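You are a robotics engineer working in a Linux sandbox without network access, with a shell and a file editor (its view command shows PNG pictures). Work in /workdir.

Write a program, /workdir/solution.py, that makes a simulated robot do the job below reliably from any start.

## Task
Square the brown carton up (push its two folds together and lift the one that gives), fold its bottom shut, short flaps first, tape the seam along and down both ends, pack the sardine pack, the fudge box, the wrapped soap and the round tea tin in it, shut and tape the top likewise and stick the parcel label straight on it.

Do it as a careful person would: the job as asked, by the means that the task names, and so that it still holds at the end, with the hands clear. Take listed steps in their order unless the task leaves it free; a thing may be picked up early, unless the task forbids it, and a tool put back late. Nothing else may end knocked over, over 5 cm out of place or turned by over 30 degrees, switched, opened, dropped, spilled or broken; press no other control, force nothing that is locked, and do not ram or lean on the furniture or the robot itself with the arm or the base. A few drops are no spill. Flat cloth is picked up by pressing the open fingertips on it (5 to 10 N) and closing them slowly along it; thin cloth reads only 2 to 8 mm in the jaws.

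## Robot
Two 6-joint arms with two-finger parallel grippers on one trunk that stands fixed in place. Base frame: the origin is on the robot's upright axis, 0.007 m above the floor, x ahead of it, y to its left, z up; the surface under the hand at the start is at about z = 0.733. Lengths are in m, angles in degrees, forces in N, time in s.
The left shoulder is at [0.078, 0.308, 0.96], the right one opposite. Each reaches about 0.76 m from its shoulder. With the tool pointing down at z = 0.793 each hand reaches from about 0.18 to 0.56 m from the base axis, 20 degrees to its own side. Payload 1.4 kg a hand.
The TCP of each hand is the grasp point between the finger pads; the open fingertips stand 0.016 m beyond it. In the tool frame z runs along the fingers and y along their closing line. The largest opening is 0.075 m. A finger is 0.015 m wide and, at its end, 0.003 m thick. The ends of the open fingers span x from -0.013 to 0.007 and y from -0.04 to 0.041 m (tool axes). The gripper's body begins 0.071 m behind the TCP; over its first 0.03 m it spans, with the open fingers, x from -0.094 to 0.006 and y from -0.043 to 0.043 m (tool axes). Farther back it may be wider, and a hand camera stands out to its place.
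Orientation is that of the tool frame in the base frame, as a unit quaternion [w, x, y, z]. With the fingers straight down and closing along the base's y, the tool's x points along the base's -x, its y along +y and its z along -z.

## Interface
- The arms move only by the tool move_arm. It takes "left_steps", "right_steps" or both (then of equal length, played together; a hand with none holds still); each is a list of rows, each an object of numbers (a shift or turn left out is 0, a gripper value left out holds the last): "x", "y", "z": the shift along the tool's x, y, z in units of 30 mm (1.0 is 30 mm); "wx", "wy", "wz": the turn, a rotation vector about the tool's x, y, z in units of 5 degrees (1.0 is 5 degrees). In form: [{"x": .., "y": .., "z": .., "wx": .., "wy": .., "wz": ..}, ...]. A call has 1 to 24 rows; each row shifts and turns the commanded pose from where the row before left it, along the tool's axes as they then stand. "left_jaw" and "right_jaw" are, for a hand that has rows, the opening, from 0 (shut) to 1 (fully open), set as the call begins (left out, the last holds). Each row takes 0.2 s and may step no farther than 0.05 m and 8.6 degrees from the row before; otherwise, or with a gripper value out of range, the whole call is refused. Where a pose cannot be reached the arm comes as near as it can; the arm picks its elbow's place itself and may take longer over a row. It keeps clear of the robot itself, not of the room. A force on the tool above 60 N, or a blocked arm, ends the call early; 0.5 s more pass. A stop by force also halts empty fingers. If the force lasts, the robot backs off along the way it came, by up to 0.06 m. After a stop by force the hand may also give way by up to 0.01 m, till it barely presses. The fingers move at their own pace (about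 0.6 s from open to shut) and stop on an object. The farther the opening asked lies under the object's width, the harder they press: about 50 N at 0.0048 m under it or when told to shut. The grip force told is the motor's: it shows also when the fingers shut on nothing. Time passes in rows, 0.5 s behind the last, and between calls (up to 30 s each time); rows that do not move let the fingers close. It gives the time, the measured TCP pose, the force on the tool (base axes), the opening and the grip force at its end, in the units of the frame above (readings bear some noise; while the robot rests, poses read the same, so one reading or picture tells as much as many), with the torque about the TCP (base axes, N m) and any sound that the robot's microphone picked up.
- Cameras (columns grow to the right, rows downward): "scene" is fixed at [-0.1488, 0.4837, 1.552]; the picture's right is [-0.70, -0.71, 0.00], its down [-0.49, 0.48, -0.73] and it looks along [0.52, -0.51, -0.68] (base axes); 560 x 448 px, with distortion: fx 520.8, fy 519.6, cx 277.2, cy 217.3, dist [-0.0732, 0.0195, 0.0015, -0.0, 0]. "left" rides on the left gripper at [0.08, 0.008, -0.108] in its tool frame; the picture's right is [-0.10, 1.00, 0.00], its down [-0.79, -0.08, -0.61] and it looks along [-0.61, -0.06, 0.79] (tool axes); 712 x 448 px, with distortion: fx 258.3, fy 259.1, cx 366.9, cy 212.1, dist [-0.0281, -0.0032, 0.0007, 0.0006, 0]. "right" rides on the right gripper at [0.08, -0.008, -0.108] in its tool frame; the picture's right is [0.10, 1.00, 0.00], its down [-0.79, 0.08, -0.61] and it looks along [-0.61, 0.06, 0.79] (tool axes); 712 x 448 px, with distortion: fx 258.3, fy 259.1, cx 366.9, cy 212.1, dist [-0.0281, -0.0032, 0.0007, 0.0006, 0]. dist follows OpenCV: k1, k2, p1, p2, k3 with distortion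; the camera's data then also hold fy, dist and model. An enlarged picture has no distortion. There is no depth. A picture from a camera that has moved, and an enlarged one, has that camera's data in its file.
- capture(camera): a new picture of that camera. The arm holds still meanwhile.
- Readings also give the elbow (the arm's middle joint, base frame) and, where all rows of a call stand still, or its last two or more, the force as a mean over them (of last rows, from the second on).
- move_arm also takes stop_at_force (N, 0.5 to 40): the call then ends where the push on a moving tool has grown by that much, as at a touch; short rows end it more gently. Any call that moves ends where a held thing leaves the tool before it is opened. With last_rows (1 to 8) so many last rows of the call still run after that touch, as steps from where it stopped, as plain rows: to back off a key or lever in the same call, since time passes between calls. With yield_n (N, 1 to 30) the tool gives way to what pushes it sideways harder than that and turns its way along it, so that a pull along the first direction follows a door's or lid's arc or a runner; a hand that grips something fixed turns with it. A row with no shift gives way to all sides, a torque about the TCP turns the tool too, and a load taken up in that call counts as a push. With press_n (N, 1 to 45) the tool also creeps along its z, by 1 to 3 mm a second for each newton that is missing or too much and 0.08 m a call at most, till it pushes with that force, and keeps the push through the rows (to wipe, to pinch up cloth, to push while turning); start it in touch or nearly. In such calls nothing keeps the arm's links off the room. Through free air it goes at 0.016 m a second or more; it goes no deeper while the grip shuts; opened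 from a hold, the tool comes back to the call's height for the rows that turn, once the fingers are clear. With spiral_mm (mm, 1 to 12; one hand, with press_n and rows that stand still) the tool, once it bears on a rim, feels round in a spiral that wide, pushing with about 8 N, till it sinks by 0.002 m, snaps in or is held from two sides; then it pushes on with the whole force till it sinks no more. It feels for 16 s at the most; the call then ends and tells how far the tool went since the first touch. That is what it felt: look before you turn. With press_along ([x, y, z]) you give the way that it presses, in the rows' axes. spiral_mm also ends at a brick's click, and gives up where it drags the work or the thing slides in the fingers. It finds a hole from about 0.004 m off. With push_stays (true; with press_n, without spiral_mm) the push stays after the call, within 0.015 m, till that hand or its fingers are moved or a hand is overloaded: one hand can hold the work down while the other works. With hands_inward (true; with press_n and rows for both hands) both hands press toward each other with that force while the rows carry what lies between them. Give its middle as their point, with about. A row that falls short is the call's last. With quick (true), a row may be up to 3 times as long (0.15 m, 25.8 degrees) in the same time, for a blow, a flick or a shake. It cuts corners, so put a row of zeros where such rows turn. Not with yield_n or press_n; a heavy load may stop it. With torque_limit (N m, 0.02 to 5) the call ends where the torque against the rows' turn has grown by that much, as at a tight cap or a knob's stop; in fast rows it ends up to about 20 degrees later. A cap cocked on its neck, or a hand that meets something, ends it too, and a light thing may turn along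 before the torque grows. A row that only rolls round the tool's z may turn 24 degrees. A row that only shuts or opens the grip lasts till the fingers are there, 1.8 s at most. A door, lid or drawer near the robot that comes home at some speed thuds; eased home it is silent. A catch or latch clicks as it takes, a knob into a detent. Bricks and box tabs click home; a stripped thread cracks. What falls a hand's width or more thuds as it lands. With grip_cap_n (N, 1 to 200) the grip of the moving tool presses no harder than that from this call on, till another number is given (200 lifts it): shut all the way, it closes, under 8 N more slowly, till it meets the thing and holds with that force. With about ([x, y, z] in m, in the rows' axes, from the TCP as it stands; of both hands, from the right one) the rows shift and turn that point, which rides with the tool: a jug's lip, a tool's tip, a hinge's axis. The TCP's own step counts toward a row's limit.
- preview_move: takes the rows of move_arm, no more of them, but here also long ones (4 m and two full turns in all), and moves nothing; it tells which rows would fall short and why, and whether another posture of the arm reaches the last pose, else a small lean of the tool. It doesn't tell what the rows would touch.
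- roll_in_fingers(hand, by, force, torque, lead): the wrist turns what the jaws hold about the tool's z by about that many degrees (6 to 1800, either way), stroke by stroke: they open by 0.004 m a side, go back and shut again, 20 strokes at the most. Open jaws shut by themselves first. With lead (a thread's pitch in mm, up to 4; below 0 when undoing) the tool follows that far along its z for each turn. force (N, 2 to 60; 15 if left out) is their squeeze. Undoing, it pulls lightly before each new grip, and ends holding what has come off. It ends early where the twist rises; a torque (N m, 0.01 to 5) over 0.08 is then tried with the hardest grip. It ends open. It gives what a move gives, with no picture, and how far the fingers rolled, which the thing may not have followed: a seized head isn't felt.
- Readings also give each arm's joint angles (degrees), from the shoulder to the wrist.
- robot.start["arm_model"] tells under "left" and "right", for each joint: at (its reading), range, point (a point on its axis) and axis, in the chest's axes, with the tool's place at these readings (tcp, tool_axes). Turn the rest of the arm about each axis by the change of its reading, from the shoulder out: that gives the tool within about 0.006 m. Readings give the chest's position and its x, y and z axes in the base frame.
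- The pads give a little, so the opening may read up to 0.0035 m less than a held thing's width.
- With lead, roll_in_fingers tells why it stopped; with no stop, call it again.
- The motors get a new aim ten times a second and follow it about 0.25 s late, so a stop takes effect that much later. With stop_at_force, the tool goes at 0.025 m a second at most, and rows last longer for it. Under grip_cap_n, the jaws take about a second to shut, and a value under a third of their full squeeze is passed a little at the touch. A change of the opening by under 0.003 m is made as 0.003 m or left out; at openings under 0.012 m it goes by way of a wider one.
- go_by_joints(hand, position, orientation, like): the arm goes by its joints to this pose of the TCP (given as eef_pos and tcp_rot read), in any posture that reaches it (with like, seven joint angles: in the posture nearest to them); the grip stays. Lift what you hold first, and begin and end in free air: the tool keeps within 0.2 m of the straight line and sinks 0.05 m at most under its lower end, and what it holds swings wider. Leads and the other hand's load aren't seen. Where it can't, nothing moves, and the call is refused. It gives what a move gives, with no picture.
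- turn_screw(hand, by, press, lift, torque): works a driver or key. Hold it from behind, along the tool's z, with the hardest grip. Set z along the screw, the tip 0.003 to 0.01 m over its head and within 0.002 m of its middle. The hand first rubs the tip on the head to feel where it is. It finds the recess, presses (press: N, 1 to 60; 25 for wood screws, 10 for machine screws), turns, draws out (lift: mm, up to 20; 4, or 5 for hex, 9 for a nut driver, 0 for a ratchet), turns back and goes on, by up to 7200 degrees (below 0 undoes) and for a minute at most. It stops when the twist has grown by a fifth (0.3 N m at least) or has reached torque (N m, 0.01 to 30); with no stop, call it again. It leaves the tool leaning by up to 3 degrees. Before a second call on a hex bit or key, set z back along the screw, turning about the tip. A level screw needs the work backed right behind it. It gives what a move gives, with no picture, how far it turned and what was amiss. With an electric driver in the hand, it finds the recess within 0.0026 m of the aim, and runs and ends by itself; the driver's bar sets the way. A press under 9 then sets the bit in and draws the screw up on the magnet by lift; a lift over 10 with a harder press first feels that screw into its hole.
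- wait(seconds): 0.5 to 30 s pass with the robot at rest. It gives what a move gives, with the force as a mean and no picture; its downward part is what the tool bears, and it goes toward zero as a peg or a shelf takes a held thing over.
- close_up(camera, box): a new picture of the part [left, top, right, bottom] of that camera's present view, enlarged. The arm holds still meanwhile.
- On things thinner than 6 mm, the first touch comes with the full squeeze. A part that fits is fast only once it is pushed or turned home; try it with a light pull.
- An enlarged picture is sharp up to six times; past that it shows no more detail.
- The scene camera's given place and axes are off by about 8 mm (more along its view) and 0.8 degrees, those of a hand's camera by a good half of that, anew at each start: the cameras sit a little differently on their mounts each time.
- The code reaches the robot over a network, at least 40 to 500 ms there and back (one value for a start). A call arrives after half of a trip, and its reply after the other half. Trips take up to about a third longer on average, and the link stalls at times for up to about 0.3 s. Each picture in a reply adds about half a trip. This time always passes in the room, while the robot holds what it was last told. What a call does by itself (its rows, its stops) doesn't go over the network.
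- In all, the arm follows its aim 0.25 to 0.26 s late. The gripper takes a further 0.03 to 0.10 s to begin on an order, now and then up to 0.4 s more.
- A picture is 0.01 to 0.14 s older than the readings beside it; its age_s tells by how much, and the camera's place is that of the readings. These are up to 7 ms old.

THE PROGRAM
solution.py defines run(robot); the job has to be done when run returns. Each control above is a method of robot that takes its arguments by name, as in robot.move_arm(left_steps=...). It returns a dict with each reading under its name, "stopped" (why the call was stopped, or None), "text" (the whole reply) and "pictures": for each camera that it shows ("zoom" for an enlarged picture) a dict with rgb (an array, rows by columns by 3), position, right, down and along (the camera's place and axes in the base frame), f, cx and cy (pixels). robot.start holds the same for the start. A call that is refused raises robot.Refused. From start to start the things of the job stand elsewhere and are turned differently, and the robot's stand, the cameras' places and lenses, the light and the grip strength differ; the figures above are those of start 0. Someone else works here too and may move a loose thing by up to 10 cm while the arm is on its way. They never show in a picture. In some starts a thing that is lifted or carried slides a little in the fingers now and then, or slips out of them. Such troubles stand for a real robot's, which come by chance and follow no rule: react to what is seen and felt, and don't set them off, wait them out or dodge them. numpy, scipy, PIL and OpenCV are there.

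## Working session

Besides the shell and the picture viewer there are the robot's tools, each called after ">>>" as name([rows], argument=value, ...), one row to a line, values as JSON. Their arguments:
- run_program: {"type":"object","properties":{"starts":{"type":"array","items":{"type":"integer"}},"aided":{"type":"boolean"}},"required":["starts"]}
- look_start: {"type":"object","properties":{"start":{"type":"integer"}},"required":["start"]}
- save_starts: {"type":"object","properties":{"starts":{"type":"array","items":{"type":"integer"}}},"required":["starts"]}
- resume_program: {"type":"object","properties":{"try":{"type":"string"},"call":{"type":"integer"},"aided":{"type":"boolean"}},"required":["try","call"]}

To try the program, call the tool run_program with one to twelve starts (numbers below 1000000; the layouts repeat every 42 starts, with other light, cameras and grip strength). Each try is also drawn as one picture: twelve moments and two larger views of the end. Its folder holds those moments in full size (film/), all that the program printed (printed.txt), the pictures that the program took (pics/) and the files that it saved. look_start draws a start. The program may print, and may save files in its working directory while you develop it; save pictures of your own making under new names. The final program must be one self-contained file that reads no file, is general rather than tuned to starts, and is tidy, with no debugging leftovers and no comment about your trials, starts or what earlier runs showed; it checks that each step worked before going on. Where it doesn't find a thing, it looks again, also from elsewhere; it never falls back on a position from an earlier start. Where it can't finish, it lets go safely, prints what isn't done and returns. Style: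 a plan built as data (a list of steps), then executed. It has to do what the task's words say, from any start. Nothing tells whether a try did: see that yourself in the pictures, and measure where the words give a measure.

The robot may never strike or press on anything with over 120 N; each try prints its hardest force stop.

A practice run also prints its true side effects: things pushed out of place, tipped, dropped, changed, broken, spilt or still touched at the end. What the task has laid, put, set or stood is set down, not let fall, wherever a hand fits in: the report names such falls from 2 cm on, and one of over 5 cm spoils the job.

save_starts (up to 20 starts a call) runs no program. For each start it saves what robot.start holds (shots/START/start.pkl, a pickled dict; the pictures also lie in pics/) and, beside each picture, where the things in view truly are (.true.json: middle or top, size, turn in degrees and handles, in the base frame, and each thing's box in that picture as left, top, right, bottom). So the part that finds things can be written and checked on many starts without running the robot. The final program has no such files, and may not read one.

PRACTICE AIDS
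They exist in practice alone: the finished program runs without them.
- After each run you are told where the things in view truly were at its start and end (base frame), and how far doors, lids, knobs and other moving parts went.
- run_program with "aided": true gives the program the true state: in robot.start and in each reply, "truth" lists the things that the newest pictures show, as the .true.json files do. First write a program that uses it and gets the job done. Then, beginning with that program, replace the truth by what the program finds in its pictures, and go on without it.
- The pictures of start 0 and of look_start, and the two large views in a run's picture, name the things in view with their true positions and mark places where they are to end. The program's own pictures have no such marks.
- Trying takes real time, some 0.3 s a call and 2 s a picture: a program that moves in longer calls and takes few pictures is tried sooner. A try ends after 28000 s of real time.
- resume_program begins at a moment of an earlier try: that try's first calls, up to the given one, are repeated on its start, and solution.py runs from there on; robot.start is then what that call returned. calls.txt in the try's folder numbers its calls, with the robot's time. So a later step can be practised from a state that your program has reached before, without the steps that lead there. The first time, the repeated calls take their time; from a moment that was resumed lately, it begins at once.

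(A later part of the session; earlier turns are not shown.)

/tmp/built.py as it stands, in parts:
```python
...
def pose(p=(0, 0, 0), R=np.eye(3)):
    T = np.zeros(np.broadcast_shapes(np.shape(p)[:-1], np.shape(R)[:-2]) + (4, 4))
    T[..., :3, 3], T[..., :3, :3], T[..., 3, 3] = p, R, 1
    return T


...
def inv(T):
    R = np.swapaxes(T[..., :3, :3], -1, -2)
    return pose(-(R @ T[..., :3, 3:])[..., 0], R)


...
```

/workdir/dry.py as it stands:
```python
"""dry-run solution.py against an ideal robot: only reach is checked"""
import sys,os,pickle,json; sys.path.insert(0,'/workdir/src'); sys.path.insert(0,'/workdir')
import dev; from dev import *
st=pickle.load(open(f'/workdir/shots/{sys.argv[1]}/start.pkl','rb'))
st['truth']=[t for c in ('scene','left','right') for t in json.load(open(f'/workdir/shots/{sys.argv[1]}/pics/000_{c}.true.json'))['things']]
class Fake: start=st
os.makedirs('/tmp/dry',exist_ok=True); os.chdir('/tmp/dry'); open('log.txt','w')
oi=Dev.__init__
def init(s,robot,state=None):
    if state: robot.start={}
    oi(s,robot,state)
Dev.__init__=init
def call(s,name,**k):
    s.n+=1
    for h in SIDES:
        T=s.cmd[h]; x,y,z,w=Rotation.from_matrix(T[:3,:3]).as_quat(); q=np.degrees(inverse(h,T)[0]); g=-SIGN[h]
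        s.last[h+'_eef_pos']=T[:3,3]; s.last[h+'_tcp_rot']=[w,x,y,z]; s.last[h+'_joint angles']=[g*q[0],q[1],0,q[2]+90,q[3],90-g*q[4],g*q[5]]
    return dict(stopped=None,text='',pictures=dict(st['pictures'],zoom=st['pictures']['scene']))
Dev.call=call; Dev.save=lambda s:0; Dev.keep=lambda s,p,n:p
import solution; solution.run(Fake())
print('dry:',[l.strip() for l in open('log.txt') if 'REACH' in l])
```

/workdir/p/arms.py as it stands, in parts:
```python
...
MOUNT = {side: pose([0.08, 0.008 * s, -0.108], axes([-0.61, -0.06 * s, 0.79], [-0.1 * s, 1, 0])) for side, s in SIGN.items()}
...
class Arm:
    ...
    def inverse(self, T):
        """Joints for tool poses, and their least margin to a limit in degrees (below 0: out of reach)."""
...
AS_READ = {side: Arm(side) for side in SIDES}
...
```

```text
Could not open the carton and stand it up: the left hand was held up.
  And stopped in row 7 (left hand): the arm was blocked; the commanded pose is now the measured one.
  And stopped in row 24 (left hand): the arm was blocked; the commanded pose is now the measured one.
Could not tape the bottom: the tape gun's roller left its way.
Could not tape the bottom: the tape gun's roller left its way.
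The parcel is packed, taped and labelled.

start 406: the program ran to its end; ended at 2007 s after 1305 calls; force stops 0; side effects: none; picture: runs/136_start406/film.png
truly, at the start (base frame, m): brown carton middle [0.37, -0.117, 0.75], turned -66.0 degrees; sardine pack middle [0.442, 0.264, 0.761], turned -2.0 degrees; brown carton inside top [0.329, -0.135, 0.837], turned -66.0 degrees; fudge box middle [0.362, 0.079, 0.767], turned 158.0 degrees; wrapped soap middle [0.319, 0.182, 0.763], turned -133.0 degrees; round tea tin middle [0.516, 0.069, 0.767], turned 9.0 degrees; parcel label middle [0.598, 0.038, 0.823], turned -90.0 degrees; brown carton back wall middle [0.438, -0.272, 0.76], turned to 178.0 degrees (shut 90.0, open 0.0); brown carton back bottom flap middle [0.353, -0.31, 0.76], turned to 0.0 degrees (shut 90.0, open 0.0); brown carton front bottom flap middle [0.284, -0.155, 0.75], turned to 0.0 degrees (shut 90.0, open 0.0); brown carton right wall middle [0.453, -0.305, 0.753], turned to 2.0 degrees (shut 90.0, open 0.0); brown carton right bottom flap middle [0.37, -0.341, 0.753], turned to -0.0 degrees (shut 90.0, open 0.0); brown carton left wall middle [0.356, -0.085, 0.757], turned to 2.0 degrees (shut 90.0, open 0.0); brown carton left bottom flap middle [0.273, -0.121, 0.757], turned to 0.0 degrees (shut 90.0, open 0.0); brown carton back top flap middle [0.524, -0.234, 0.76], turned to 0.0 degrees (shut 90.0, open 0.0); brown carton front top flap middle [0.456, -0.079, 0.75], turned to 0.0 degrees (shut 90.0, open 0.0)
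truly, at the end (base frame, m): brown carton middle [0.469, -0.142, 0.801], turned -48.0 degrees; parcel label middle [0.405, -0.198, 0.853], turned -137.0 degrees; brown carton back top flap middle [0.373, -0.23, 0.851], turned to 90.1 degrees (shut 90.0, open 0.0); brown carton back wall middle [0.341, -0.259, 0.801], turned to 90.1 degrees (shut 90.0, open 0.0); brown carton right top flap middle [0.459, -0.259, 0.847], turned to 89.9 degrees (shut 90.0, open 0.0); brown carton left top flap middle [0.352, -0.143, 0.847], turned to 89.9 degrees (shut 90.0, open 0.0); brown carton left wall middle [0.323, -0.111, 0.801], turned to 89.9 degrees (shut 90.0, open 0.0); brown carton front top flap middle [0.438, -0.171, 0.851], turned to 90.2 degrees (shut 90.0, open 0.0); brown carton right wall middle [0.488, -0.29, 0.801], turned to 89.9 degrees (shut 90.0, open 0.0); blue tape gun middle [0.432, -0.6, 0.777], turned 16.0 degrees; label feeder middle [0.624, 0.038, 0.786], turned -90.0 degrees
truly, parts that move: brown carton back wall turns from 90 (shut) to 0 (open) degrees: 178 at the start, 45 to 178 on the way, 90.1 at the end; brown carton back bottom flap turns from 90 (shut) to 0 (open) degrees: 0 at the start, -19.7 to 90.3 on the way, 90 at the end; brown carton front bottom flap turns from 90 (shut) to 0 (open) degrees: 0 at the start, -7 to 90.3 on the way, 90 at the end; brown carton right wall turns from 90 (shut) to 0 (open) degrees: 2 at the start, 2 to 135 on the way, 89.9 at the end; brown carton right bottom flap turns from 90 (shut) to 0 (open) degrees: -0 at the start, -1.6 to 132.9 on the way, 89.7 at the end; brown carton left wall turns from 90 (shut) to 0 (open) degrees: 2 at the start, 2 to 135 on the way, 89.9 at the end; brown carton left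 bottom flap turns from 90 (shut) to 0 (open) degrees: 0 at the start, -0.5 to 134.3 on the way, 89.7 at the end; brown carton back top flap turns from 90 (shut) to 0 (open) degrees: 0 at the start, -3 to 90.3 on the way, 90.1 at the end
The parcel is packed, taped and labelled.

start 407: the program ran to its end; ended at 2478 s after 1355 calls; force stops 0; side effects: none; picture: runs/136_start407/film.png
truly, at the start (base frame, m): brown carton middle [0.387, -0.13, 0.74], turned -74.0 degrees; sardine pack middle [0.302, 0.28, 0.752], turned -65.0 degrees; brown carton inside top [0.344, -0.143, 0.826], turned -74.0 degrees; fudge box middle [0.331, 0.145, 0.756], turned 84.0 degrees; wrapped soap middle [0.506, 0.18, 0.752], turned -102.0 degrees; round tea tin middle [0.415, 0.1, 0.759], turned -68.0 degrees; parcel label middle [0.586, 0.116, 0.813], turned -90.0 degrees; brown carton left bottom flap middle [0.291, -0.122, 0.746], turned to 0.0 degrees (shut 90.0, open 0.0); brown carton front bottom flap middle [0.297, -0.157, 0.74], turned to 0.0 degrees (shut 90.0, open 0.0); brown carton left wall middle [0.377, -0.097, 0.746], turned to 2.0 degrees (shut 90.0, open 0.0); brown carton back bottom flap middle [0.344, -0.32, 0.749], turned to 0.0 degrees (shut 90.0, open 0.0); brown carton left top flap middle [0.464, -0.072, 0.746], turned to 0.0 degrees (shut 90.0, open 0.0); brown carton back wall middle [0.434, -0.294, 0.749], turned to 178.0 degrees (shut 90.0, open 0.0); brown carton front top flap middle [0.477, -0.104, 0.74], turned to 0.0 degrees (shut 90.0, open 0.0); brown carton right bottom flap middle [0.358, -0.352, 0.743], turned to -0.0 degrees (shut 90.0, open 0.0); label feeder middle [0.612, 0.116, 0.775], turned -90.0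 degrees
truly, at the end (base frame, m): brown carton middle [0.479, -0.147, 0.79], turned -52.0 degrees; parcel label middle [0.413, -0.201, 0.843], turned -142.0 degrees; brown carton back top flap middle [0.376, -0.228, 0.841], turned to 90.1 degrees (shut 90.0, open 0.0); brown carton back wall middle [0.342, -0.254, 0.79], turned to 90.1 degrees (shut 90.0, open 0.0); brown carton right top flap middle [0.459, -0.263, 0.837], turned to 89.9 degrees (shut 90.0, open 0.0); brown carton left top flap middle [0.362, -0.139, 0.837], turned to 89.9 degrees (shut 90.0, open 0.0); brown carton left wall middle [0.335, -0.105, 0.79], turned to 89.9 degrees (shut 90.0, open 0.0); brown carton front top flap middle [0.445, -0.174, 0.841], turned to 90.2 degrees (shut 90.0, open 0.0); brown carton right wall middle [0.485, -0.297, 0.79], turned to 89.9 degrees (shut 90.0, open 0.0); brown carton back bottom flap middle [0.376, -0.228, 0.74], turned to 90.0 degrees (shut 90.0, open 0.0); blue tape gun middle [0.368, -0.599, 0.767], turned 13.0 degrees; label feeder middle [0.612, 0.116, 0.775], turned -90.0 degrees
truly, parts that move: brown carton left bottom flap turns from 90 (shut) to 0 (open) degrees: 0 at the start, -3 to 140.2 on the way, 89.7 at the end; brown carton front bottom flap turns from 90 (shut) to 0 (open) degrees: 0 at the start, -6.9 to 90.3 on the way, 90 at the end; brown carton left wall turns from 90 (shut) to 0 (open) degrees: 2 at the start, 2 to 135 on the way, 89.9 at the end; brown carton back bottom flap turns from 90 (shut) to 0 (open) degrees: 0 at the start, -17.8 to 90.3 on the way, 90 at the end; brown carton left top flap turns from 90 (shut) to 0 (open) degrees: 0 at the start, 0 to 117.4 on the way, 89.9 at the end; brown carton back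 wall turns from 90 (shut) to 0 (open) degrees: 178 at the start, 45 to 178 on the way, 90.1 at the end; brown carton front top flap turns from 90 (shut) to 0 (open) degrees: 0 at the start, -0.5 to 90.3 on the way, 90.2 at the end; brown carton right bottom flap turns from 90 (shut) to 0 (open) degrees: -0 at the start, -0.1 to 132.3 on the way, 89.7 at the end
Could not pack the sardine pack: the jaws missed the sardine pack.
The parcel is packed, taped and labelled.

start 408: the program ran to its end; ended at 2079 s after 1325 calls; force stops 0; side effects: none; picture: runs/136_start408/film.png
truly, at the start (base frame, m): brown carton middle [0.431, -0.29, 0.74], turned -65.0 degrees; sardine pack middle [0.324, 0.159, 0.751], turned -149.0 degrees; brown carton inside top [0.391, -0.309, 0.826], turned -65.0 degrees; fudge box middle [0.336, 0.007, 0.756], turned 173.0 degrees; wrapped soap middle [0.293, -0.071, 0.751], turned 92.0 degrees; round tea tin middle [0.487, -0.075, 0.759], turned -37.0 degrees; parcel label middle [0.573, 0.041, 0.813], turned -87.0 degrees; brown carton left bottom flap middle [0.335, -0.296, 0.747], turned to 0.0 degrees (shut 90.0, open 0.0); brown carton front bottom flap middle [0.346, -0.33, 0.74], turned to 0.0 degrees (shut 90.0, open 0.0); brown carton left wall middle [0.416, -0.258, 0.747], turned to 2.0 degrees (shut 90.0, open 0.0); brown carton left top flap middle [0.498, -0.22, 0.747], turned to 0.0 degrees (shut 90.0, open 0.0); brown carton front top flap middle [0.516, -0.25, 0.74], turned to 0.0 degrees (shut 90.0, open 0.0); brown carton back bottom flap middle [0.419, -0.483, 0.749], turned to 0.0 degrees (shut 90.0, open 0.0); brown carton back wall middle [0.504, -0.443, 0.749], turned to 178.0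 degrees (shut 90.0, open 0.0); brown carton back top flap middle [0.589, -0.403, 0.749], turned to 0.0 degrees (shut 90.0, open 0.0)
truly, at the end (base frame, m): brown carton middle [0.489, -0.15, 0.79], turned -54.0 degrees; parcel label middle [0.424, -0.204, 0.843], turned -143.0 degrees; brown carton back top flap middle [0.384, -0.227, 0.841], turned to 90.2 degrees (shut 90.0, open 0.0); brown carton back wall middle [0.349, -0.253, 0.79], turned to 90.0 degrees (shut 90.0, open 0.0); brown carton right top flap middle [0.466, -0.265, 0.837], turned to 90.0 degrees (shut 90.0, open 0.0); brown carton left top flap middle [0.372, -0.138, 0.837], turned to 90.0 degrees (shut 90.0, open 0.0); brown carton right wall middle [0.491, -0.3, 0.79], turned to 90.0 degrees (shut 90.0, open 0.0); brown carton left wall middle [0.347, -0.103, 0.79], turned to 90.0 degrees (shut 90.0, open 0.0); brown carton front top flap middle [0.454, -0.176, 0.841], turned to 90.2 degrees (shut 90.0, open 0.0); label feeder middle [0.599, 0.042, 0.775], turned -87.0 degrees; brown carton left bottom flap middle [0.372, -0.138, 0.743], turned to 89.7 degrees (shut 90.0, open 0.0); blue tape gun middle [0.462, -0.657, 0.767], turned 22.0 degrees
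truly, parts that move: brown carton left bottom flap turns from 90 (shut) to 0 (open) degrees: 0 at the start, -1.1 to 136 on the way, 89.7 at the end; brown carton front bottom flap turns from 90 (shut) to 0 (open) degrees: 0 at the start, -2 to 90.3 on the way, 90 at the end; brown carton left wall turns from 90 (shut) to 0 (open) degrees: 2 at the start, 2 to 135 on the way, 90 at the end; brown carton left top flap turns from 90 (shut) to 0 (open) degrees: 0 at the start, -1.2 to 119.2 on the way, 90 at the end; brown carton front top flap turns from 90 (shut) to 0 (open) degrees: 0 at the start, -0.7 to 90.3 on the way, 90.2 at the end; brown carton back bottom flap turns from 90 (shut) to 0 (open) degrees: 0 at the start, -8 to 90.3 on the way, 90 at the end; brown carton back wall turns from 90 (shut) to 0 (open) degrees: 178 at the start, 45 to 178 on the way, 90 at the end; brown carton back top flap turns from 90 (shut) to 0 (open) degrees: 0 at the start, -15.5 to 90.3 on the way, 90.2 at the end
The parcel is packed, taped and labelled.

start 409: the program ran to its end; ended at 1924 s after 1246 calls; force stops 0; side effects: none; picture: runs/136_start409/film.png
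truly, at the start (base frame, m): brown carton middle [0.356, -0.159, 0.743], turned -94.0 degrees; sardine pack middle [0.328, 0.238, 0.754], turned -105.0 degrees; brown carton inside top [0.311, -0.156, 0.83], turned -94.0 degrees; fudge box middle [0.273, 0.076, 0.76], turned 132.0 degrees; wrapped soap middle [0.404, 0.054, 0.755], turned 60.0 degrees; round tea tin middle [0.499, 0.023, 0.762], turned 49.0 degrees; parcel label middle [0.52, 0.141, 0.817], turned -91.0 degrees; brown carton left wall middle [0.358, -0.124, 0.75], turned to 2.0 degrees (shut 90.0, open 0.0); brown carton front bottom flap middle [0.262, -0.153, 0.743], turned to 0.0 degrees (shut 90.0, open 0.0); brown carton left bottom flap middle [0.268, -0.118, 0.75], turned to 0.0 degrees (shut 90.0, open 0.0); brown carton front top flap middle [0.449, -0.165, 0.743], turned to 0.0 degrees (shut 90.0, open 0.0); brown carton left top flap middle [0.447, -0.129, 0.75], turned to 0.0 degrees (shut 90.0, open 0.0); brown carton back wall middle [0.345, -0.328, 0.753], turned to 178.0 degrees (shut 90.0, open 0.0); brown carton back bottom flap middle [0.251, -0.323, 0.753], turned to 0.0 degrees (shut 90.0, open 0.0); brown carton back top flap middle [0.439, -0.334, 0.753], turned to 0.0 degrees (shut 90.0, open 0.0); brown carton right wall middle [0.343, -0.364, 0.746], turned to 2.0 degrees (shut 90.0, open 0.0)
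truly, at the end (base frame, m): brown carton middle [0.481, -0.149, 0.794], turned -52.0 degrees; parcel label middle [0.412, -0.201, 0.846], turned -141.0 degrees; brown carton back top flap middle [0.378, -0.23, 0.844], turned to 90.2 degrees (shut 90.0, open 0.0); brown carton back wall middle [0.345, -0.256, 0.794], turned to 90.0 degrees (shut 90.0, open 0.0); brown carton right top flap middle [0.462, -0.264, 0.841], turned to 89.9 degrees (shut 90.0, open 0.0); brown carton left top flap middle [0.364, -0.141, 0.841], turned to 89.9 degrees (shut 90.0, open 0.0); brown carton left wall middle [0.337, -0.107, 0.794], turned to 90.0 degrees (shut 90.0, open 0.0); brown carton right wall middle [0.488, -0.298, 0.794], turned to 90.0 degrees (shut 90.0, open 0.0); brown carton back bottom flap middle [0.378, -0.23, 0.743], turned to 90.0 degrees (shut 90.0, open 0.0); brown carton front top flap middle [0.447, -0.175, 0.844], turned to 90.2 degrees (shut 90.0, open 0.0); blue tape gun middle [0.428, -0.544, 0.77], turned 17.0 degrees; label feeder middle [0.546, 0.141, 0.779], turned -91.0 degrees
truly, parts that move: brown carton left wall turns from 90 (shut) to 0 (open) degrees: 2 at the start, 2 to 135 on the way, 90 at the end; brown carton front bottom flap turns from 90 (shut) to 0 (open) degrees: 0 at the start, -2.1 to 90.3 on the way, 90 at the end; brown carton left bottom flap turns from 90 (shut) to 0 (open) degrees: 0 at the start, -1.3 to 138.9 on the way, 89.7 at the end; brown carton front top flap turns from 90 (shut) to 0 (open) degrees: 0 at the start, -0.5 to 90.3 on the way, 90.2 at the end; brown carton left top flap turns from 90 (shut) to 0 (open) degrees: 0 at the start, -2.8 to 125.1 on the way, 89.9 at the end; brown carton back wall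 turns from 90 (shut) to 0 (open) degrees: 178 at the start, 45 to 178 on the way, 90 at the end; brown carton back bottom flap turns from 90 (shut) to 0 (open) degrees: 0 at the start, -18.2 to 90.3 on the way, 90 at the end; brown carton back top flap turns from 90 (shut) to 0 (open) degrees: 0 at the start, -24.4 to 90.3 on the way, 90.2 at the end
The parcel is packed, taped and labelled.

start 410: the program ran to its end; ended at 2042 s after 1555 calls; force stops 0; side effects: none; picture: runs/136_start410/film.png
truly, at the start (base frame, m): brown carton middle [0.437, -0.087, 0.742], turned -64.0 degrees; sardine pack middle [0.354, 0.382, 0.753], turned -172.0 degrees; brown carton inside top [0.396, -0.107, 0.829], turned -64.0 degrees; fudge box middle [0.357, 0.172, 0.758], turned 83.0 degrees; wrapped soap middle [0.444, 0.322, 0.755], turned -172.0 degrees; round tea tin middle [0.449, 0.174, 0.759], turned 78.0 degrees; parcel label middle [0.556, 0.163, 0.815], turned -99.0 degrees; brown carton left bottom flap middle [0.34, -0.095, 0.749], turned to 0.0 degrees (shut 90.0, open 0.0); brown carton front bottom flap middle [0.352, -0.128, 0.742], turned to 0.0 degrees (shut 90.0, open 0.0); brown carton left wall middle [0.422, -0.056, 0.749], turned to 2.0 degrees (shut 90.0, open 0.0); brown carton left top flap middle [0.503, -0.017, 0.749], turned to 0.0 degrees (shut 90.0, open 0.0); brown carton front top flap middle [0.521, -0.047, 0.742], turned to 0.0 degrees (shut 90.0, open 0.0); brown carton back bottom flap middle [0.425, -0.281, 0.752], turned to 0.0 degrees (shut 90.0, open 0.0); brown carton back wall middle [0.51, -0.241, 0.752], turned to 178.0 degrees (shut 90.0, open 0.0); brown carton right bottom flap middle [0.444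, -0.311, 0.745], turned to -0.0 degrees (shut 90.0, open 0.0); brown carton back top flap middle [0.595, -0.2, 0.752], turned to 0.0 degrees (shut 90.0, open 0.0)
truly, at the end (base frame, m): brown carton middle [0.495, -0.134, 0.793], turned -50.0 degrees; parcel label middle [0.431, -0.191, 0.845], turned -139.0 degrees; brown carton back top flap middle [0.396, -0.219, 0.843], turned to 90.2 degrees (shut 90.0, open 0.0); brown carton back wall middle [0.363, -0.246, 0.793], turned to 90.1 degrees (shut 90.0, open 0.0); brown carton right top flap middle [0.48, -0.25, 0.84], turned to 89.9 degrees (shut 90.0, open 0.0); brown carton left top flap middle [0.378, -0.13, 0.84], turned to 89.9 degrees (shut 90.0, open 0.0); brown carton left wall middle [0.35, -0.097, 0.793], turned to 89.9 degrees (shut 90.0, open 0.0); brown carton right wall middle [0.508, -0.283, 0.793], turned to 89.9 degrees (shut 90.0, open 0.0); brown carton back bottom flap middle [0.396, -0.219, 0.742], turned to 90.0 degrees (shut 90.0, open 0.0); brown carton front top flap middle [0.462, -0.162, 0.843], turned to 90.2 degrees (shut 90.0, open 0.0); label feeder middle [0.582, 0.159, 0.778], turned -99.0 degrees
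truly, parts that move: brown carton left bottom flap turns from 90 (shut) to 0 (open) degrees: 0 at the start, -1.8 to 135 on the way, 89.7 at the end; brown carton front bottom flap turns from 90 (shut) to 0 (open) degrees: 0 at the start, -2.1 to 90.3 on the way, 90 at the end; brown carton left wall turns from 90 (shut) to 0 (open) degrees: 2 at the start, 2 to 135 on the way, 89.9 at the end; brown carton left top flap turns from 90 (shut) to 0 (open) degrees: 0 at the start, 0 to 123.7 on the way, 89.9 at the end; brown carton front top flap turns from 90 (shut) to 0 (open) degrees: 0 at the start, -2.1 to 90.3 on the way, 90.2 at the end; brown carton back bottom flap turns from 90 (shut) to 0 (open) degrees: 0 at the start, -17 to 90.3 on the way, 90 at the end; brown carton back wall turns from 90 (shut) to 0 (open) degrees: 178 at the start, 45 to 178 on the way, 90.1 at the end; brown carton right bottom flap turns from 90 (shut) to 0 (open) degrees: -0 at the start, -1 to 128.9 on the way, 89.7 at the end
Could not tape the bottom: stopped in row 7 (right hand): the held thing left the tool; the commanded pose is now the measured one.
The parcel is packed, taped and labelled.

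start 411: the program ran to its end; ended at 2523 s after 1568 calls; force stops 0; side effects: gift gun is still touched; picture: runs/136_start411/film.png
truly, at the start (base frame, m): brown carton middle [0.464, -0.326, 0.737], turned -82.0 degrees; sardine pack middle [0.342, 0.17, 0.749], turned 75.0 degrees; brown carton inside top [0.42, -0.332, 0.824], turned -82.0 degrees; fudge box middle [0.335, -0.073, 0.754], turned -28.0 degrees; wrapped soap middle [0.459, 0.112, 0.749], turned -116.0 degrees; round tea tin middle [0.522, -0.128, 0.754], turned 52.0 degrees; parcel label middle [0.613, -0.001, 0.81], turned -88.0 degrees; brown carton left bottom flap middle [0.37, -0.304, 0.744], turned to 0.0 degrees (shut 90.0, open 0.0); brown carton front bottom flap middle [0.371, -0.339, 0.737], turned to 0.0 degrees (shut 90.0, open 0.0); brown carton left wall middle [0.459, -0.291, 0.744], turned to 2.0 degrees (shut 90.0, open 0.0); brown carton left top flap middle [0.548, -0.279, 0.744], turned to 0.0 degrees (shut 90.0, open 0.0); brown carton front top flap middle [0.557, -0.313, 0.737], turned to 0.0 degrees (shut 90.0, open 0.0); brown carton back bottom flap middle [0.395, -0.507, 0.747], turned to 0.0 degrees (shut 90.0, open 0.0); brown carton back wall middle [0.487, -0.494, 0.747], turned to 178.0 degrees (shut 90.0, open 0.0); brown carton back top flap middle [0.58, -0.481, 0.747], turned to 0.0 degrees (shut 90.0, open 0.0)
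truly, at the end (base frame, m): brown carton middle [0.486, -0.145, 0.788], turned -49.0 degrees; parcel label middle [0.613, -0.001, 0.81], turned -88.0 degrees; blue tape gun middle [0.448, -0.543, 0.819], turned 26.0 degrees; brown carton left top flap middle [0.369, -0.143, 0.834], turned to 90.0 degrees (shut 90.0, open 0.0); brown carton left wall middle [0.34, -0.11, 0.788], turned to 89.9 degrees (shut 90.0, open 0.0); brown carton right wall middle [0.5, -0.294, 0.788], turned to 89.9 degrees (shut 90.0, open 0.0); brown carton front top flap middle [0.453, -0.174, 0.838], turned to 90.2 degrees (shut 90.0, open 0.0); brown carton right top flap middle [0.472, -0.262, 0.834], turned to 90.0 degrees (shut 90.0, open 0.0); brown carton back wall middle [0.354, -0.259, 0.788], turned to 90.1 degrees (shut 90.0, open 0.0); brown carton back top flap middle [0.387, -0.231, 0.838], turned to 90.2 degrees (shut 90.0, open 0.0); label feeder middle [0.639, 0.0, 0.773], turned -88.0 degrees; brown carton back bottom flap middle [0.387, -0.231, 0.737], turned to 90.0 degrees (shut 90.0, open 0.0)
truly, parts that move: brown carton left bottom flap turns from 90 (shut) to 0 (open) degrees: 0 at the start, -0.9 to 137.6 on the way, 89.7 at the end; brown carton front bottom flap turns from 90 (shut) to 0 (open) degrees: 0 at the start, -2.2 to 90.3 on the way, 90 at the end; brown carton left wall turns from 90 (shut) to 0 (open) degrees: 2 at the start, 2 to 135 on the way, 89.9 at the end; brown carton left top flap turns from 90 (shut) to 0 (open) degrees: 0 at the start, -2.6 to 120 on the way, 90 at the end; brown carton front top flap turns from 90 (shut) to 0 (open) degrees: 0 at the start, 0 to 90.3 on the way, 90.2 at the end; brown carton back bottom flap turns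 from 90 (shut) to 0 (open) degrees: 0 at the start, -6.9 to 90.3 on the way, 90 at the end; brown carton back wall turns from 90 (shut) to 0 (open) degrees: 178 at the start, 45 to 178 on the way, 90.1 at the end; brown carton back top flap turns from 90 (shut) to 0 (open) degrees: 0 at the start, -27.1 to 90.3 on the way, 90.2 at the end
Could not put the tape gun down: the right hand lacks reach or room.
Could not pack the sardine pack: stopped in row 6 (right hand): the held thing left the tool; the commanded pose is now the measured one.
Could not pack the fudge box: stopped in row 1 (right hand): the held thing left the tool; the commanded pose is now the measured one.
Could not put the tape gun back: the right hand lacks reach or room.
Could not put the tape gun back: the fingers met something on their way to the tape gun.
Could not put the tape gun back: the fingers met something on their way to the tape gun.
Could not put the tape gun back: the right hand lacks reach or room.
Could not put the tape gun back: the right hand lacks reach or room.
Could not put the tape gun back: the right hand lacks reach or room.
  And the right hand lacks reach or room.
Not done: put the tape gun back; take the label; lay the label on the carton; press the label down.
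```

```bash
cd /workdir; ls runs/136_start411 | head; ls runs/136_start411/pics | wc -l; cat pv.py; tail -5 runs/136_start411/calls.txt | cut -c1-250; grep -n "left the tool" runs/136_start411/calls.txt | cut -c1-200; ls runs | grep "start\(33\|75\|117\|159\|201\|243\|285\)$"
```

```text
calls.txt
film
film.png
pics
printed.txt
solution.py
1118
"""pv.py RUN START FROM TO [kinds] [cols] [w]: sheet of the program's pictures."""
import sys,glob,re,cv2,numpy as np
R=f'runs/{sys.argv[1]}_start{sys.argv[2]}/pics/'; a,b=int(sys.argv[3]),int(sys.argv[4]); kinds=(sys.argv[5] if len(sys.argv)>5 else 'left,right,zoom,scene').split(','); C=int(sys.argv[6]) if len(sys.argv)>6 else 4; W=int(sys.argv[7]) if len(sys.argv)>7 else 480
F=sorted((int(re.match(r'\d+',f[len(R):]).group()),f) for f in glob.glob(R+'*.png')); I=[]
for n,f in F:
    if a<=n<=b and f[:-4].split('_')[-1] in kinds:
        im=cv2.imread(f); H=W*448//712; s=min(W/im.shape[1],H/im.shape[0]); im=cv2.resize(im,None,fx=s,fy=s,interpolation=cv2.INTER_AREA); T=np.zeros((H+2,W+2,3),np.uint8); T[:im.shape[0],:im.shape[1]]=np.clip(im*1.25,0,255)
        cv2.putText(T,f[len(R):-4],(4,16),0,.55,(0,255,255),1); I.append(T)
I+=[0*I[0]]*(-len(I)%C); cv2.imwrite('v/a.png',np.vstack([np.hstack(I[k:k+C]) for k in range(0,len(I),C)])); print(len(I))
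1564 2518.6 s move_arm
1565 2521.5 s move_arm
1566 2521.8 s capture
1567 2522.2 s capture
1568 2522.7 s close_up
109_start33
124_start33
127_start33
132_start201
```

View /workdir/runs/136_start411/film.png

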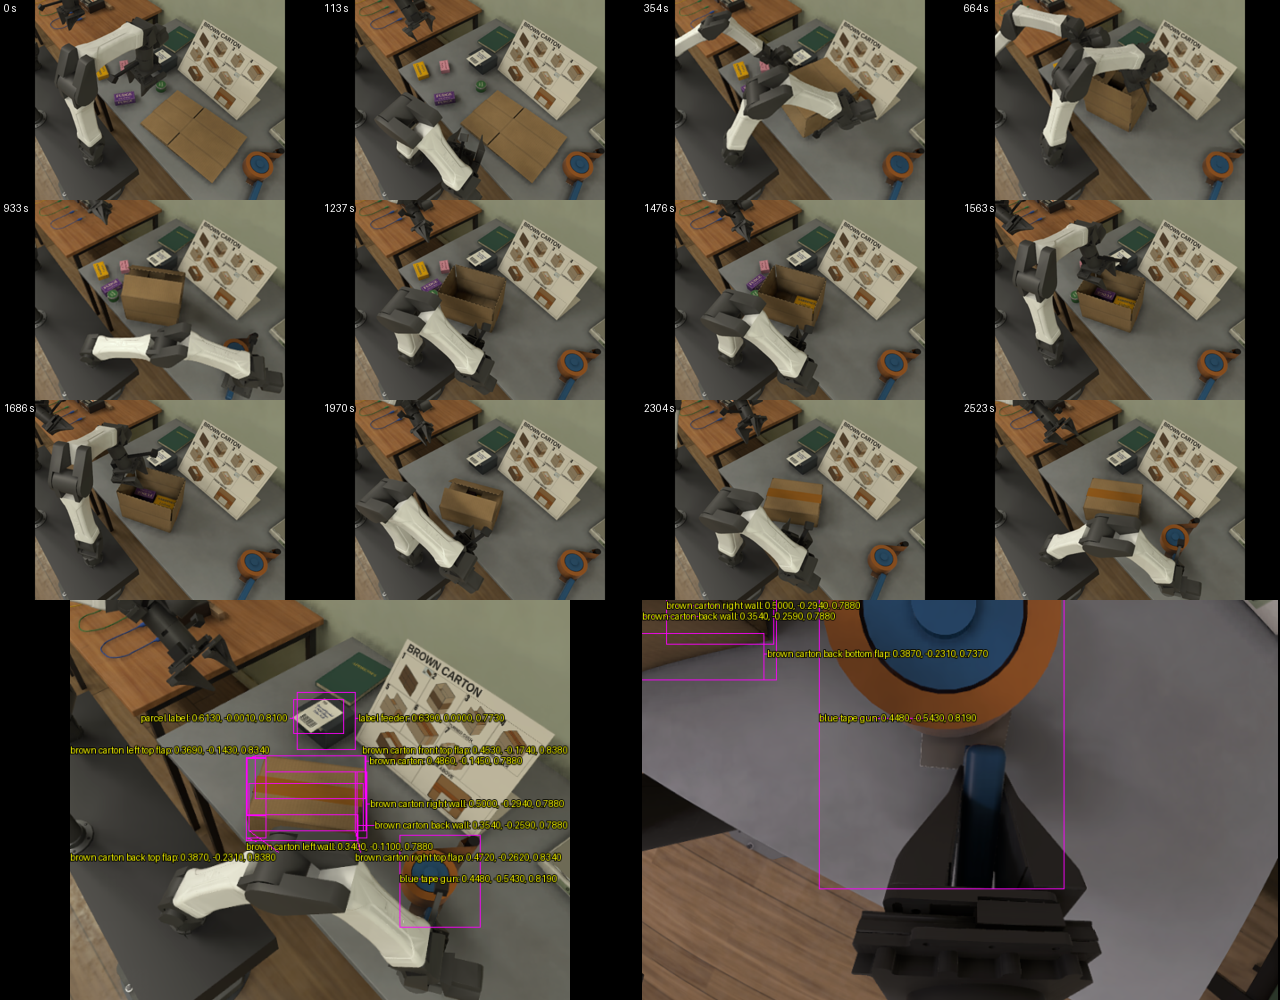

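```bash
cd /workdir; grep -h "tape gun\|gun is\|haul" runs/127_start33/log.txt | cut -c1-170 | head -40; sed -n 1,31p t/dry.py; awk '$2>2150' runs/136_start411/calls.txt | awk '{printf "%s:%s:%s ", $1,int($2),substr($4,1,2)}' | cut -c1-4000
```

```text
46   seen tape gun 0.59/0.59 1404 [670 -731 29] 17 ERR [-1 -4 2] -0.7 []
489    haul 0.028 (0 0) ((r 0.5)) [511 -588 768] 27.3 [511 -588 768] -0.44
495   seen tape gun 0.54/0.54 235 [671 -730 29] 17 ERR [-0 -3 2] -0.6 []
501    gripped tape gun 37 28 12.8
505    hauled 31 [-5 4 -8] [-1 1 -4]
511   seen tape gun 0.63/0.63 358 [640 -596 29] 28 ERR [2 -1 3] 0.4 []
511    pick tape gun ((r 1.1))
517   seen tape gun 0.67/0.67 138 [637 -596 29] 28 ERR [-1 -0 3] 0.2 []
521    gripped tape gun 22 22 49.7
525    held tape gun 0.496 124 [1 -1 -1] [-0 0 0] (ERR [1 -2 3] roller [3 -3 3])
536    held tape gun 0.552 166 [3 -1 -2] [0 1 -0] (ERR [2 -2 -1] roller [0 -4 -1])
546    held tape gun 0.535 171 [1 -1 -0] [-0 -1 0] (ERR [2 -1 -0] roller [0 -3 -0])
629    held tape gun 0.51 194 [-1 1 -2] [-1 -0 0] (ERR [4 -3 2] roller [2 -2 0])
629    put tape gun ((right 3.81 margin 16 lack [0 0 0] q [-50 61 -36 63 13 102])) [443 -648 767]
640   seen tape gun 0.66/0.66 143 [625 -595 33] 27 ERR [-0 -2 6] 0.3 []
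640    gun is off by 122 10.1
640    pick tape gun ((r 2.2))
644   seen tape gun 0.60/0.60 164 [624 -595 33] 27 ERR [-1 -2 6] 0.2 []
650    gripped tape gun 22 22 49.9
654    held tape gun 0.497 192 [-1 -0 11] [1 6 0] (ERR [1 -0 5] roller [1 -1 7])
654    put tape gun ((r 2.1)) [469 -731 767]
664   seen tape gun 0.65/0.65 159 [659 -724 33] 12 ERR [1 -3 6] -0.4 []
664    gun is off by 22 5.71
1148    pick tape gun ((r 2.2))
1154   seen tape gun 0.64/0.64 193 [657 -724 33] 12 ERR [-1 -4 6] -0.4 []
1159    gripped tape gun 22 22 50.2
1163    held tape gun 0.458 171 [-0 0 -3] [1 3 1] (ERR [-0 -4 6] roller [-0 -6 3])
1174    held tape gun 0.563 164 [3 -1 -0] [0 3 -0] (ERR [1 -4 -0] roller [-1 -7 0])
1183    held tape gun 0.54 174 [2 -0 -0] [-0 0 0] (ERR [1 -4 1] roller [0 -5 2])
1282    held tape gun 0.637 212 [-2 0 -1] [-1 -1 -0] (ERR [3 -2 1] roller [1 0 -3])
1282    put tape gun ((right 3.67 margin 17 lack [0 0 0] q [-51 62 -35 59 20 101])) [453 -648 767]
1293   seen tape gun 0.67/0.67 116 [632 -591 31] 28 ERR [-0 -3 5] -0.2 []
1293    gun is off by 123 10.5
1293    pick tape gun ((r 2.2))
1297   seen tape gun 0.62/0.62 164 [631 -591 31] 28 ERR [-1 -3 5] -0.3 []
1303    gripped tape gun 22 22 50.2
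1307    held tape gun 0.518 194 [-1 0 11] [2 7 1] (ERR [1 -1 5] roller [-1 -2 9])
1307    put tape gun ((r 2)) [469 -731 767]
1317   seen tape gun 0.66/0.66 155 [661 -724 33] 11 ERR [-0 -5 7] -0.7 []
1317    gun is off by 22 5.96
from common import *
from survey import *
import copy
LAY=pickle.load(open('/workdir/t/lay.pkl','rb')); st=pickle.load(open('/workdir/shots/9/start.pkl','rb'))
def make(cls,n):
    class Fake:
        start=st; Refused=KeyError; t=0
        def move_arm(s,**k):
            s.t+=.7+.2*max([len(b) for a,b in k.items() if 'steps' in a]+[0]); r=dict(j.reply,stopped=None,text='',time=s.t)
            for h in SIDES:
                T=AS_READ[h].forward(j.aim[h]); r[h+'_eef_pos']=T[:3,3]; r[h+'_tcp_rot']=np.roll(Rotation.from_matrix(T[:3,:3]).as_quat(),1)
                if h+'_jaw' in k: r[h+'_grip_width']=max(k[h+'_jaw']*.075,getattr(j,'fake_width',.003))
            return r
        wait=move_arm
    class Dry(cls):
        def shoot(s,*a,**k): pass
        look=shoot
        def watch(s,*g,**k):
            if g: s.things['carton']=g[0]
            return s.carton
        def close_look(s,side,name): j.fake_width=2*GOODS[name][1][1] if name in GOODS else .022; return True
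        def review(s): pass
        def check_held(s,side): pass
        def pinch(s,*a): j.fake_width=.003; cls.pinch(s,*a)
    j=Dry(Fake()); j.table,j.things=copy.deepcopy(LAY[n]); j.home=dict(j.things)
    feet=corners([s for s in j.solids() if s.colour]); j.free=cv2.convexHull(feet[feet[:,2]<j.table+.02,:2].astype(np.float32))[:,0].astype(float)
    j.step_back(); return j
def from_ck(cls,path):
    j=make(cls,3)
    with open('/workdir/runs/'+path,'rb') as f: pickle.load(f); d=pickle.load(f)[0]
    j.__dict__.update(d); return j
1291:2151:mo 1292:2154:mo 1293:2156:mo 1294:2158:mo 1295:2160:mo 1296:2161:mo 1297:2162:mo 1298:2163:mo 1299:2164:mo 1300:2166:mo 1301:2167:mo 1302:2169:mo 1303:2170:mo 1304:2171:mo 1305:2173:mo 1306:2174:mo 1307:2175:mo 1308:2177:mo 1309:2178:mo 1310:2179:mo 1311:2181:mo 1312:2182:mo 1313:2184:mo 1314:2186:mo 1315:2189:mo 1316:2190:ca 1317:2190:ca 1318:2191:ca 1319:2191:ca 1320:2192:ca 1321:2192:cl 1322:2199:mo 1323:2202:mo 1324:2203:mo 1325:2204:mo 1326:2206:mo 1327:2207:mo 1328:2209:mo 1329:2211:mo 1330:2213:mo 1331:2215:mo 1332:2215:ca 1333:2216:cl 1334:2218:mo 1335:2219:mo 1336:2220:mo 1337:2220:ca 1338:2220:cl 1339:2222:mo 1340:2223:mo 1341:2225:mo 1342:2226:mo 1343:2227:mo 1344:2229:mo 1345:2231:mo 1346:2231:ca 1347:2232:ca 1348:2232:cl 1349:2235:wa 1350:2237:mo 1351:2238:mo 1352:2240:mo 1353:2241:mo 1354:2243:mo 1355:2245:mo 1356:2248:mo 1357:2250:mo 1358:2250:ca 1359:2251:ca 1360:2251:cl 1361:2252:ca 1362:2253:ca 1363:2253:ca 1364:2254:ca 1365:2254:ca 1366:2255:cl 1367:2258:mo 1368:2259:mo 1369:2260:mo 1370:2262:mo 1371:2264:mo 1372:2265:mo 1373:2267:mo 1374:2269:mo 1375:2270:mo 1376:2270:ca 1377:2271:cl 1378:2273:mo 1379:2274:mo 1380:2275:mo 1381:2275:ca 1382:2275:cl 1383:2277:mo 1384:2278:mo 1385:2280:mo 1386:2281:mo 1387:2282:mo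 1388:2285:wa 1389:2287:mo 1390:2289:mo 1391:2290:mo 1392:2292:mo 1393:2294:mo 1394:2296:mo 1395:2299:mo 1396:2300:mo 1397:2300:ca 1398:2301:ca 1399:2301:cl 1400:2303:ca 1401:2303:ca 1402:2303:ca 1403:2307:mo 1404:2308:mo 1405:2309:mo 1406:2310:ca 1407:2310:cl 1408:2312:mo 1409:2313:mo 1410:2315:mo 1411:2316:mo 1412:2317:mo 1413:2320:wa 1414:2321:mo 1415:2323:mo 1416:2324:mo 1417:2326:mo 1418:2327:mo 1419:2331:mo 1420:2334:mo 1421:2335:mo 1422:2335:ca 1423:2336:ca 1424:2336:cl 1425:2337:ca 1426:2338:ca 1427:2338:ca 1428:2342:mo 1429:2343:mo 1430:2344:mo 1431:2345:ca 1432:2345:cl 1433:2347:mo 1434:2348:mo 1435:2350:mo 1436:2351:mo 1437:2352:mo 1438:2353:mo 1439:2356:mo 1440:2356:ca 1441:2357:ca 1442:2357:cl 1443:2360:wa 1444:2362:mo 1445:2363:mo 1446:2365:mo 1447:2366:mo 1448:2371:mo 1449:2374:mo 1450:2376:mo 1451:2376:ca 1452:2376:ca 1453:2377:cl 1454:2378:ca 1455:2379:ca 1456:2379:ca 1457:2380:ca 1458:2380:ca 1459:2381:cl 1460:2384:mo 1461:2385:mo 1462:2386:mo 1463:2388:mo 1464:2389:mo 1465:2391:mo 1466:2393:mo 1467:2395:mo 1468:2397:mo 1469:2397:ca 1470:2397:cl 1471:2399:mo 1472:2400:mo 1473:2401:mo 1474:2401:ca 1475:2402:cl 1476:2404:mo 1477:2405:mo 1478:2406:mo 1479:2407:mo 1480:2409:mo 1481:2412:mo 1482:2412:ca 1483:2412:ca 1484:2413:cl 1485:2416:wa 1486:2417:mo 1487:2419:mo 1488:2420:mo 1489:2422:mo 1490:2425:mo 1491:2427:mo 1492:2430:mo 1493:2431:ca 1494:2431:ca 1495:2432:cl 1496:2433:ca 1497:2433:ca 1498:2434:ca 1499:2434:ca 1500:2435:ca 1501:2435:cl 1502:2439:mo 1503:2440:mo 1504:2441:mo 1505:2442:mo 1506:2444:mo 1507:2445:mo 1508:2447:mo 1509:2449:mo 1510:2450:mo 1511:2451:ca 1512:2451:cl 1513:2453:mo 1514:2454:mo 1515:2455:mo 1516:2455:ca 1517:2456:cl 1518:2458:mo 1519:2459:mo 1520:2460:mo 1521:2461:mo 1522:2462:mo 1523:2464:mo 1524:2467:mo 1525:2467:ca 1526:2467:ca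 1527:2468:cl 1528:2471:wa 1529:2472:mo 1530:2474:mo 1531:2476:mo 1532:2477:mo 1533:2480:mo 1534:2482:mo 1535:2484:mo 1536:2484:ca 1537:2485:ca 1538:2485:cl 1539:2487:mo 1540:2488:ca 1541:2488:ca 1542:2489:cl 1543:2492:mo 1544:2493:mo 1545:2494:mo 1546:2496:mo 1547:2498:mo 1548:2499:mo 1549:2501:mo 1550:2503:mo 1551:2504:mo 1552:2505:ca 1553:2505:cl 1554:2507:mo 1555:2508:mo 1556:2509:mo 1557:2509:ca 1558:2510:cl 1559:2511:mo 1560:2512:mo 1561:2514:mo 1562:2515:mo 1563:2517:mo 1564:2518:mo 1565:2521:mo 1566:2521:ca 1567:2522:ca 1568:2522:cl 
```

```bash
cd /workdir; ls runs/136_start411/pics | tail -8; cat runs/136_start411/pics/$(ls runs/136_start411/pics | grep json | tail -3 | head -1) | head -c 600; sed -n 1,76p p/handler.py
```

```text
996_right.json
996_right.png
997_zoom.json
997_zoom.png
998_left.json
998_left.png
999_right.json
999_right.png
{"position": [0.0485, -0.6865, 1.6434], "right": [0.7759, -0.6309, 0.0], "down": [-0.5049, -0.621, -0.5996], "along": [0.3783, 0.4652, -0.8003], "f": 935.1, "cx": 312.5, "cy": 222.6, "age_s": 0.035}from survey import *

# ---------------------------------------------------------------- keeping track of the things, picking and placing

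FAIR, DOABLE = 3.0, 9.0
GUN_WEIGHT = 5.0


def ground(T, table):
    """The level frame on the table under a pose, with x along its heading."""
    return pose([*T[:2, 3], table], rot(Z, heading(T[:3, 0])))


def lying(carton):
    return bool(abs(carton.pose[2, 2]) < 0.7)


def resting(carton, table):
    """The carton, let down or raised till it touches the table."""
    return carton._replace(pose=pose((table - corners(shape("carton", carton))[:, 2].min()) * Z) @ carton.pose)


def astray(name, one, other):
    """How far a thing in one state sticks out of where it is in the other."""
    first, second = (shape(name, thing) for thing in (one, other))
    points = np.concatenate([corners([s]) if s.sides == 4 else apply(s.pose, np.r_[np.eye(3), -np.eye(3)] * s.half) for s in first])
    return np.min([distance(points, solid) for solid in second], 0).max()


def cheapest_of(first_costs, plan, most=120):
    """Make plans in the order of their first costs for as long as that may pay. Gives the least sum of costs and its plan."""
    best = np.inf, None
    for n in np.argsort(first_costs)[:most]:
        if first_costs[n] + 0.5 < best[0]:
            cost, made = plan(n)
            best = cheapest([best, (first_costs[n] + cost, made)])
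    return best


class Handler(Surveyor):
    """Keeps track of the things, which may be moved meanwhile, and of what the hands hold."""

    def __init__(self, robot):
        super().__init__(robot)
        self.shut, self.packed = set(), {}

    @property
    def carton(self):
        return self.things["carton"]

    def find_near(self, name, views):
        """The best sighting of a loose thing where it was, or else round about."""
        thing, blockers = self.things[name], self.blockers(name)
        seen = refit(name, views, thing, blockers, form=np.full(len(thing.form), 0.02))
        if seen.score < SURE:
            area = np.repeat(thing.pose[:2, 3], 2) + [-0.16, 0.16, -0.16, 0.16]
            ways = [way._replace(form=thing.form) for way in stances(name, self.table)]
            seen = max(seen, search(name, views, ways, area, blockers, lift=0.003, form=np.full(len(thing.form), 0.02)), key=lambda s: s.score + 0.08 * (s is seen))
        return seen

    def review(self):
        """Look over the bench, and note which of the loose things have been moved."""
        names = (self.things.keys() & self.home.keys()) - {"carton", "leaflet", *self.packed}
        views = self.look() if names else []
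        for name in names:
            seen = self.find_near(name, views)
            if seen.score > SURE and 0.012 < astray(name, seen.thing, self.things[name]) < 0.13:
                peek("seen", self, name, views, seen)  #D
                self.things[name] = seen.thing

    def hold(self, side, name, thing, grip):
        """From now on the thing, given in the tool's frame, rides with the hand."""
        self.things.pop(name, None)
        weight, middle = (GUN_WEIGHT, apply(thing.pose, GUN_MIDDLE)) if name == "tape gun" else (0.8 * (name in GOODS), TIP)
        self.load[side] = Load(balls_round(shape(name, thing), pose()), weight, middle, TIP, name, thing, grip)
```

```bash
cd /workdir; python3 pv.py 136 411 1315 1568 right 6 320; cat > t/eyes.py <<'E'
from dry import *
import json,sys
R=f'/workdir/runs/{sys.argv[1]}/pics/'
for n in range(int(sys.argv[2]),int(sys.argv[3])+1):
    f=R+f'{n:03d}_right.json'
    if os.path.exists(f):
        d=json.load(open(f)); T=pose(np.array(d['position']),np.array([d['right'],d['down'],d['along']]).T)@inv(MOUNT['right'])
        print(n,(T[:3,3]*1000).round(),'z',T[:3,2].round(2),'x',T[:3,0].round(2),np.degrees(AS_READ['right'].inverse(T)[0]).round())
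E
cd t; sed -i 's/import json,sys/import json,sys,os/' eyes.py; OPENBLAS_NUM_THREADS=1 python3 eyes.py 136_start411 1315 1568
```

```text
30
1334 [ 474. -251. 1010.] z [ 0.63  0.67 -0.39] x [-0.48 -0.07 -0.88] [-10.   3.  25.  10.  51. -14.]
1343 [ 475. -252. 1010.] z [ 0.63  0.67 -0.39] x [-0.48 -0.07 -0.88] [-10.   3.  25.  10.  51. -14.]
1371 [263. -16. 948.] z [ 0.84  0.43 -0.33] x [ 0.02 -0.64 -0.77] [ 75.  -9.  59. -22. -44. -15.]
1374 [263. -16. 948.] z [ 0.84  0.43 -0.33] x [ 0.02 -0.64 -0.77] [ 75.  -9.  59. -22. -44. -15.]
1386 [ 459. -635.  813.] z [ 0.27  0.18 -0.95] x [0.83 0.46 0.32] [-50.  62. -35.  62.  19. 100.]
1391 [ 448. -640.  817.] z [ 0.47  0.27 -0.84] x [0.75 0.39 0.54] [-55.  59. -25.  53.  33.  98.]
1401 [ 466. -630.  816.] z [ 0.48  0.28 -0.83] x [0.73 0.4  0.55] [-53.  60. -26.  52.  33.  99.]
1413 [ 292. -380.  966.] z [ 0.55  0.7  -0.47] x [ 0.65 -0.01  0.76] [-60.  10.  40.  75.  55.  80.]
1416 [ 292. -380.  966.] z [ 0.55  0.7  -0.47] x [ 0.65 -0.01  0.76] [-60.  10.  40.  75.  55.  80.]
1419 [ 292. -380.  966.] z [ 0.55  0.7  -0.47] x [ 0.65 -0.01  0.76] [-60.  10.  40.  75.  55.  80.]
1430 [ 458. -685.  825.] z [ 0.36  0.14 -0.92] x [0.88 0.3  0.38] [-54.  65. -43.  62.  22. 108.]
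1435 [ 450. -687.  818.] z [ 0.52  0.16 -0.84] x [0.81 0.24 0.54] [-58.  61. -29.  48.  32. 108.]
1452 [ 289. -378.  968.] z [ 0.53  0.71 -0.47] x [0.67 0.   0.75] [-60.  10.  40.  77.  54.  80.]
1455 [ 289. -378.  968.] z [ 0.53  0.71 -0.47] x [0.67 0.   0.75] [-60.  10.  40.  77.  54.  80.]
1460 [ 445. -685.  816.] z [ 0.51  0.18 -0.84] x [0.81 0.23 0.54] [-58.  61. -29.  49.  32. 108.]
1477 [ 289. -378.  964.] z [ 0.53  0.7  -0.47] x [ 0.66 -0.    0.75] [-60.  10.  40.  76.  54.  80.]
1480 [ 289. -378.  964.] z [ 0.53  0.7  -0.47] x [ 0.66 -0.    0.75] [-60.  10.  40.  76.  54.  80.]
1485 [ 450. -688.  818.] z [ 0.5   0.22 -0.84] x [0.78 0.31 0.55] [-58.  67. -40.  58.  33. 101.]
1495 [ 408. -678.  806.] z [ 0.51  0.24 -0.83] x [0.77 0.31 0.56] [-62.  62. -26.  53.  34.  96.]
1506 [ 291. -379.  968.] z [ 0.54  0.7  -0.47] x [ 0.65 -0.    0.76] [-60.  10.  40.  76.  55.  80.]
1509 [ 291. -379.  968.] z [ 0.54  0.7  -0.47] x [ 0.65 -0.    0.76] [-60.  10.  40.  76.  55.  80.]
1512 [ 291. -379.  968.] z [ 0.54  0.7  -0.47] x [ 0.65 -0.    0.76] [-60.  10.  40.  76.  55.  80.]
1523 [ 490. -632.  820.] z [ 0.41  0.26 -0.88] x [0.77 0.41 0.48] [-50.  66. -41.  61.  29. 102.]
1528 [ 477. -639.  822.] z [ 0.45  0.26 -0.85] x [0.76 0.39 0.52] [-52.  63. -35.  57.  31. 101.]
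1537 [ 491. -630.  812.] z [ 0.44  0.29 -0.85] x [0.76 0.39 0.53] [-51.  66. -38.  58.  32. 102.]
1548 [ 292. -380.  969.] z [ 0.54  0.7  -0.47] x [ 0.66 -0.    0.75] [-60.  10.  40.  76.  55.  80.]
1551 [ 292. -380.  969.] z [ 0.54  0.7  -0.47] x [ 0.66 -0.    0.75] [-60.  10.  40.  76.  55.  80.]
1554 [ 292. -380.  969.] z [ 0.54  0.7  -0.47] x [ 0.66 -0.    0.75] [-60.  10.  40.  76.  55.  80.]
1565 [ 434. -639.  825.] z [ 0.34  0.27 -0.9 ] x [0.75 0.5  0.43] [-55.  62. -36.  66.  26.  91.]
```

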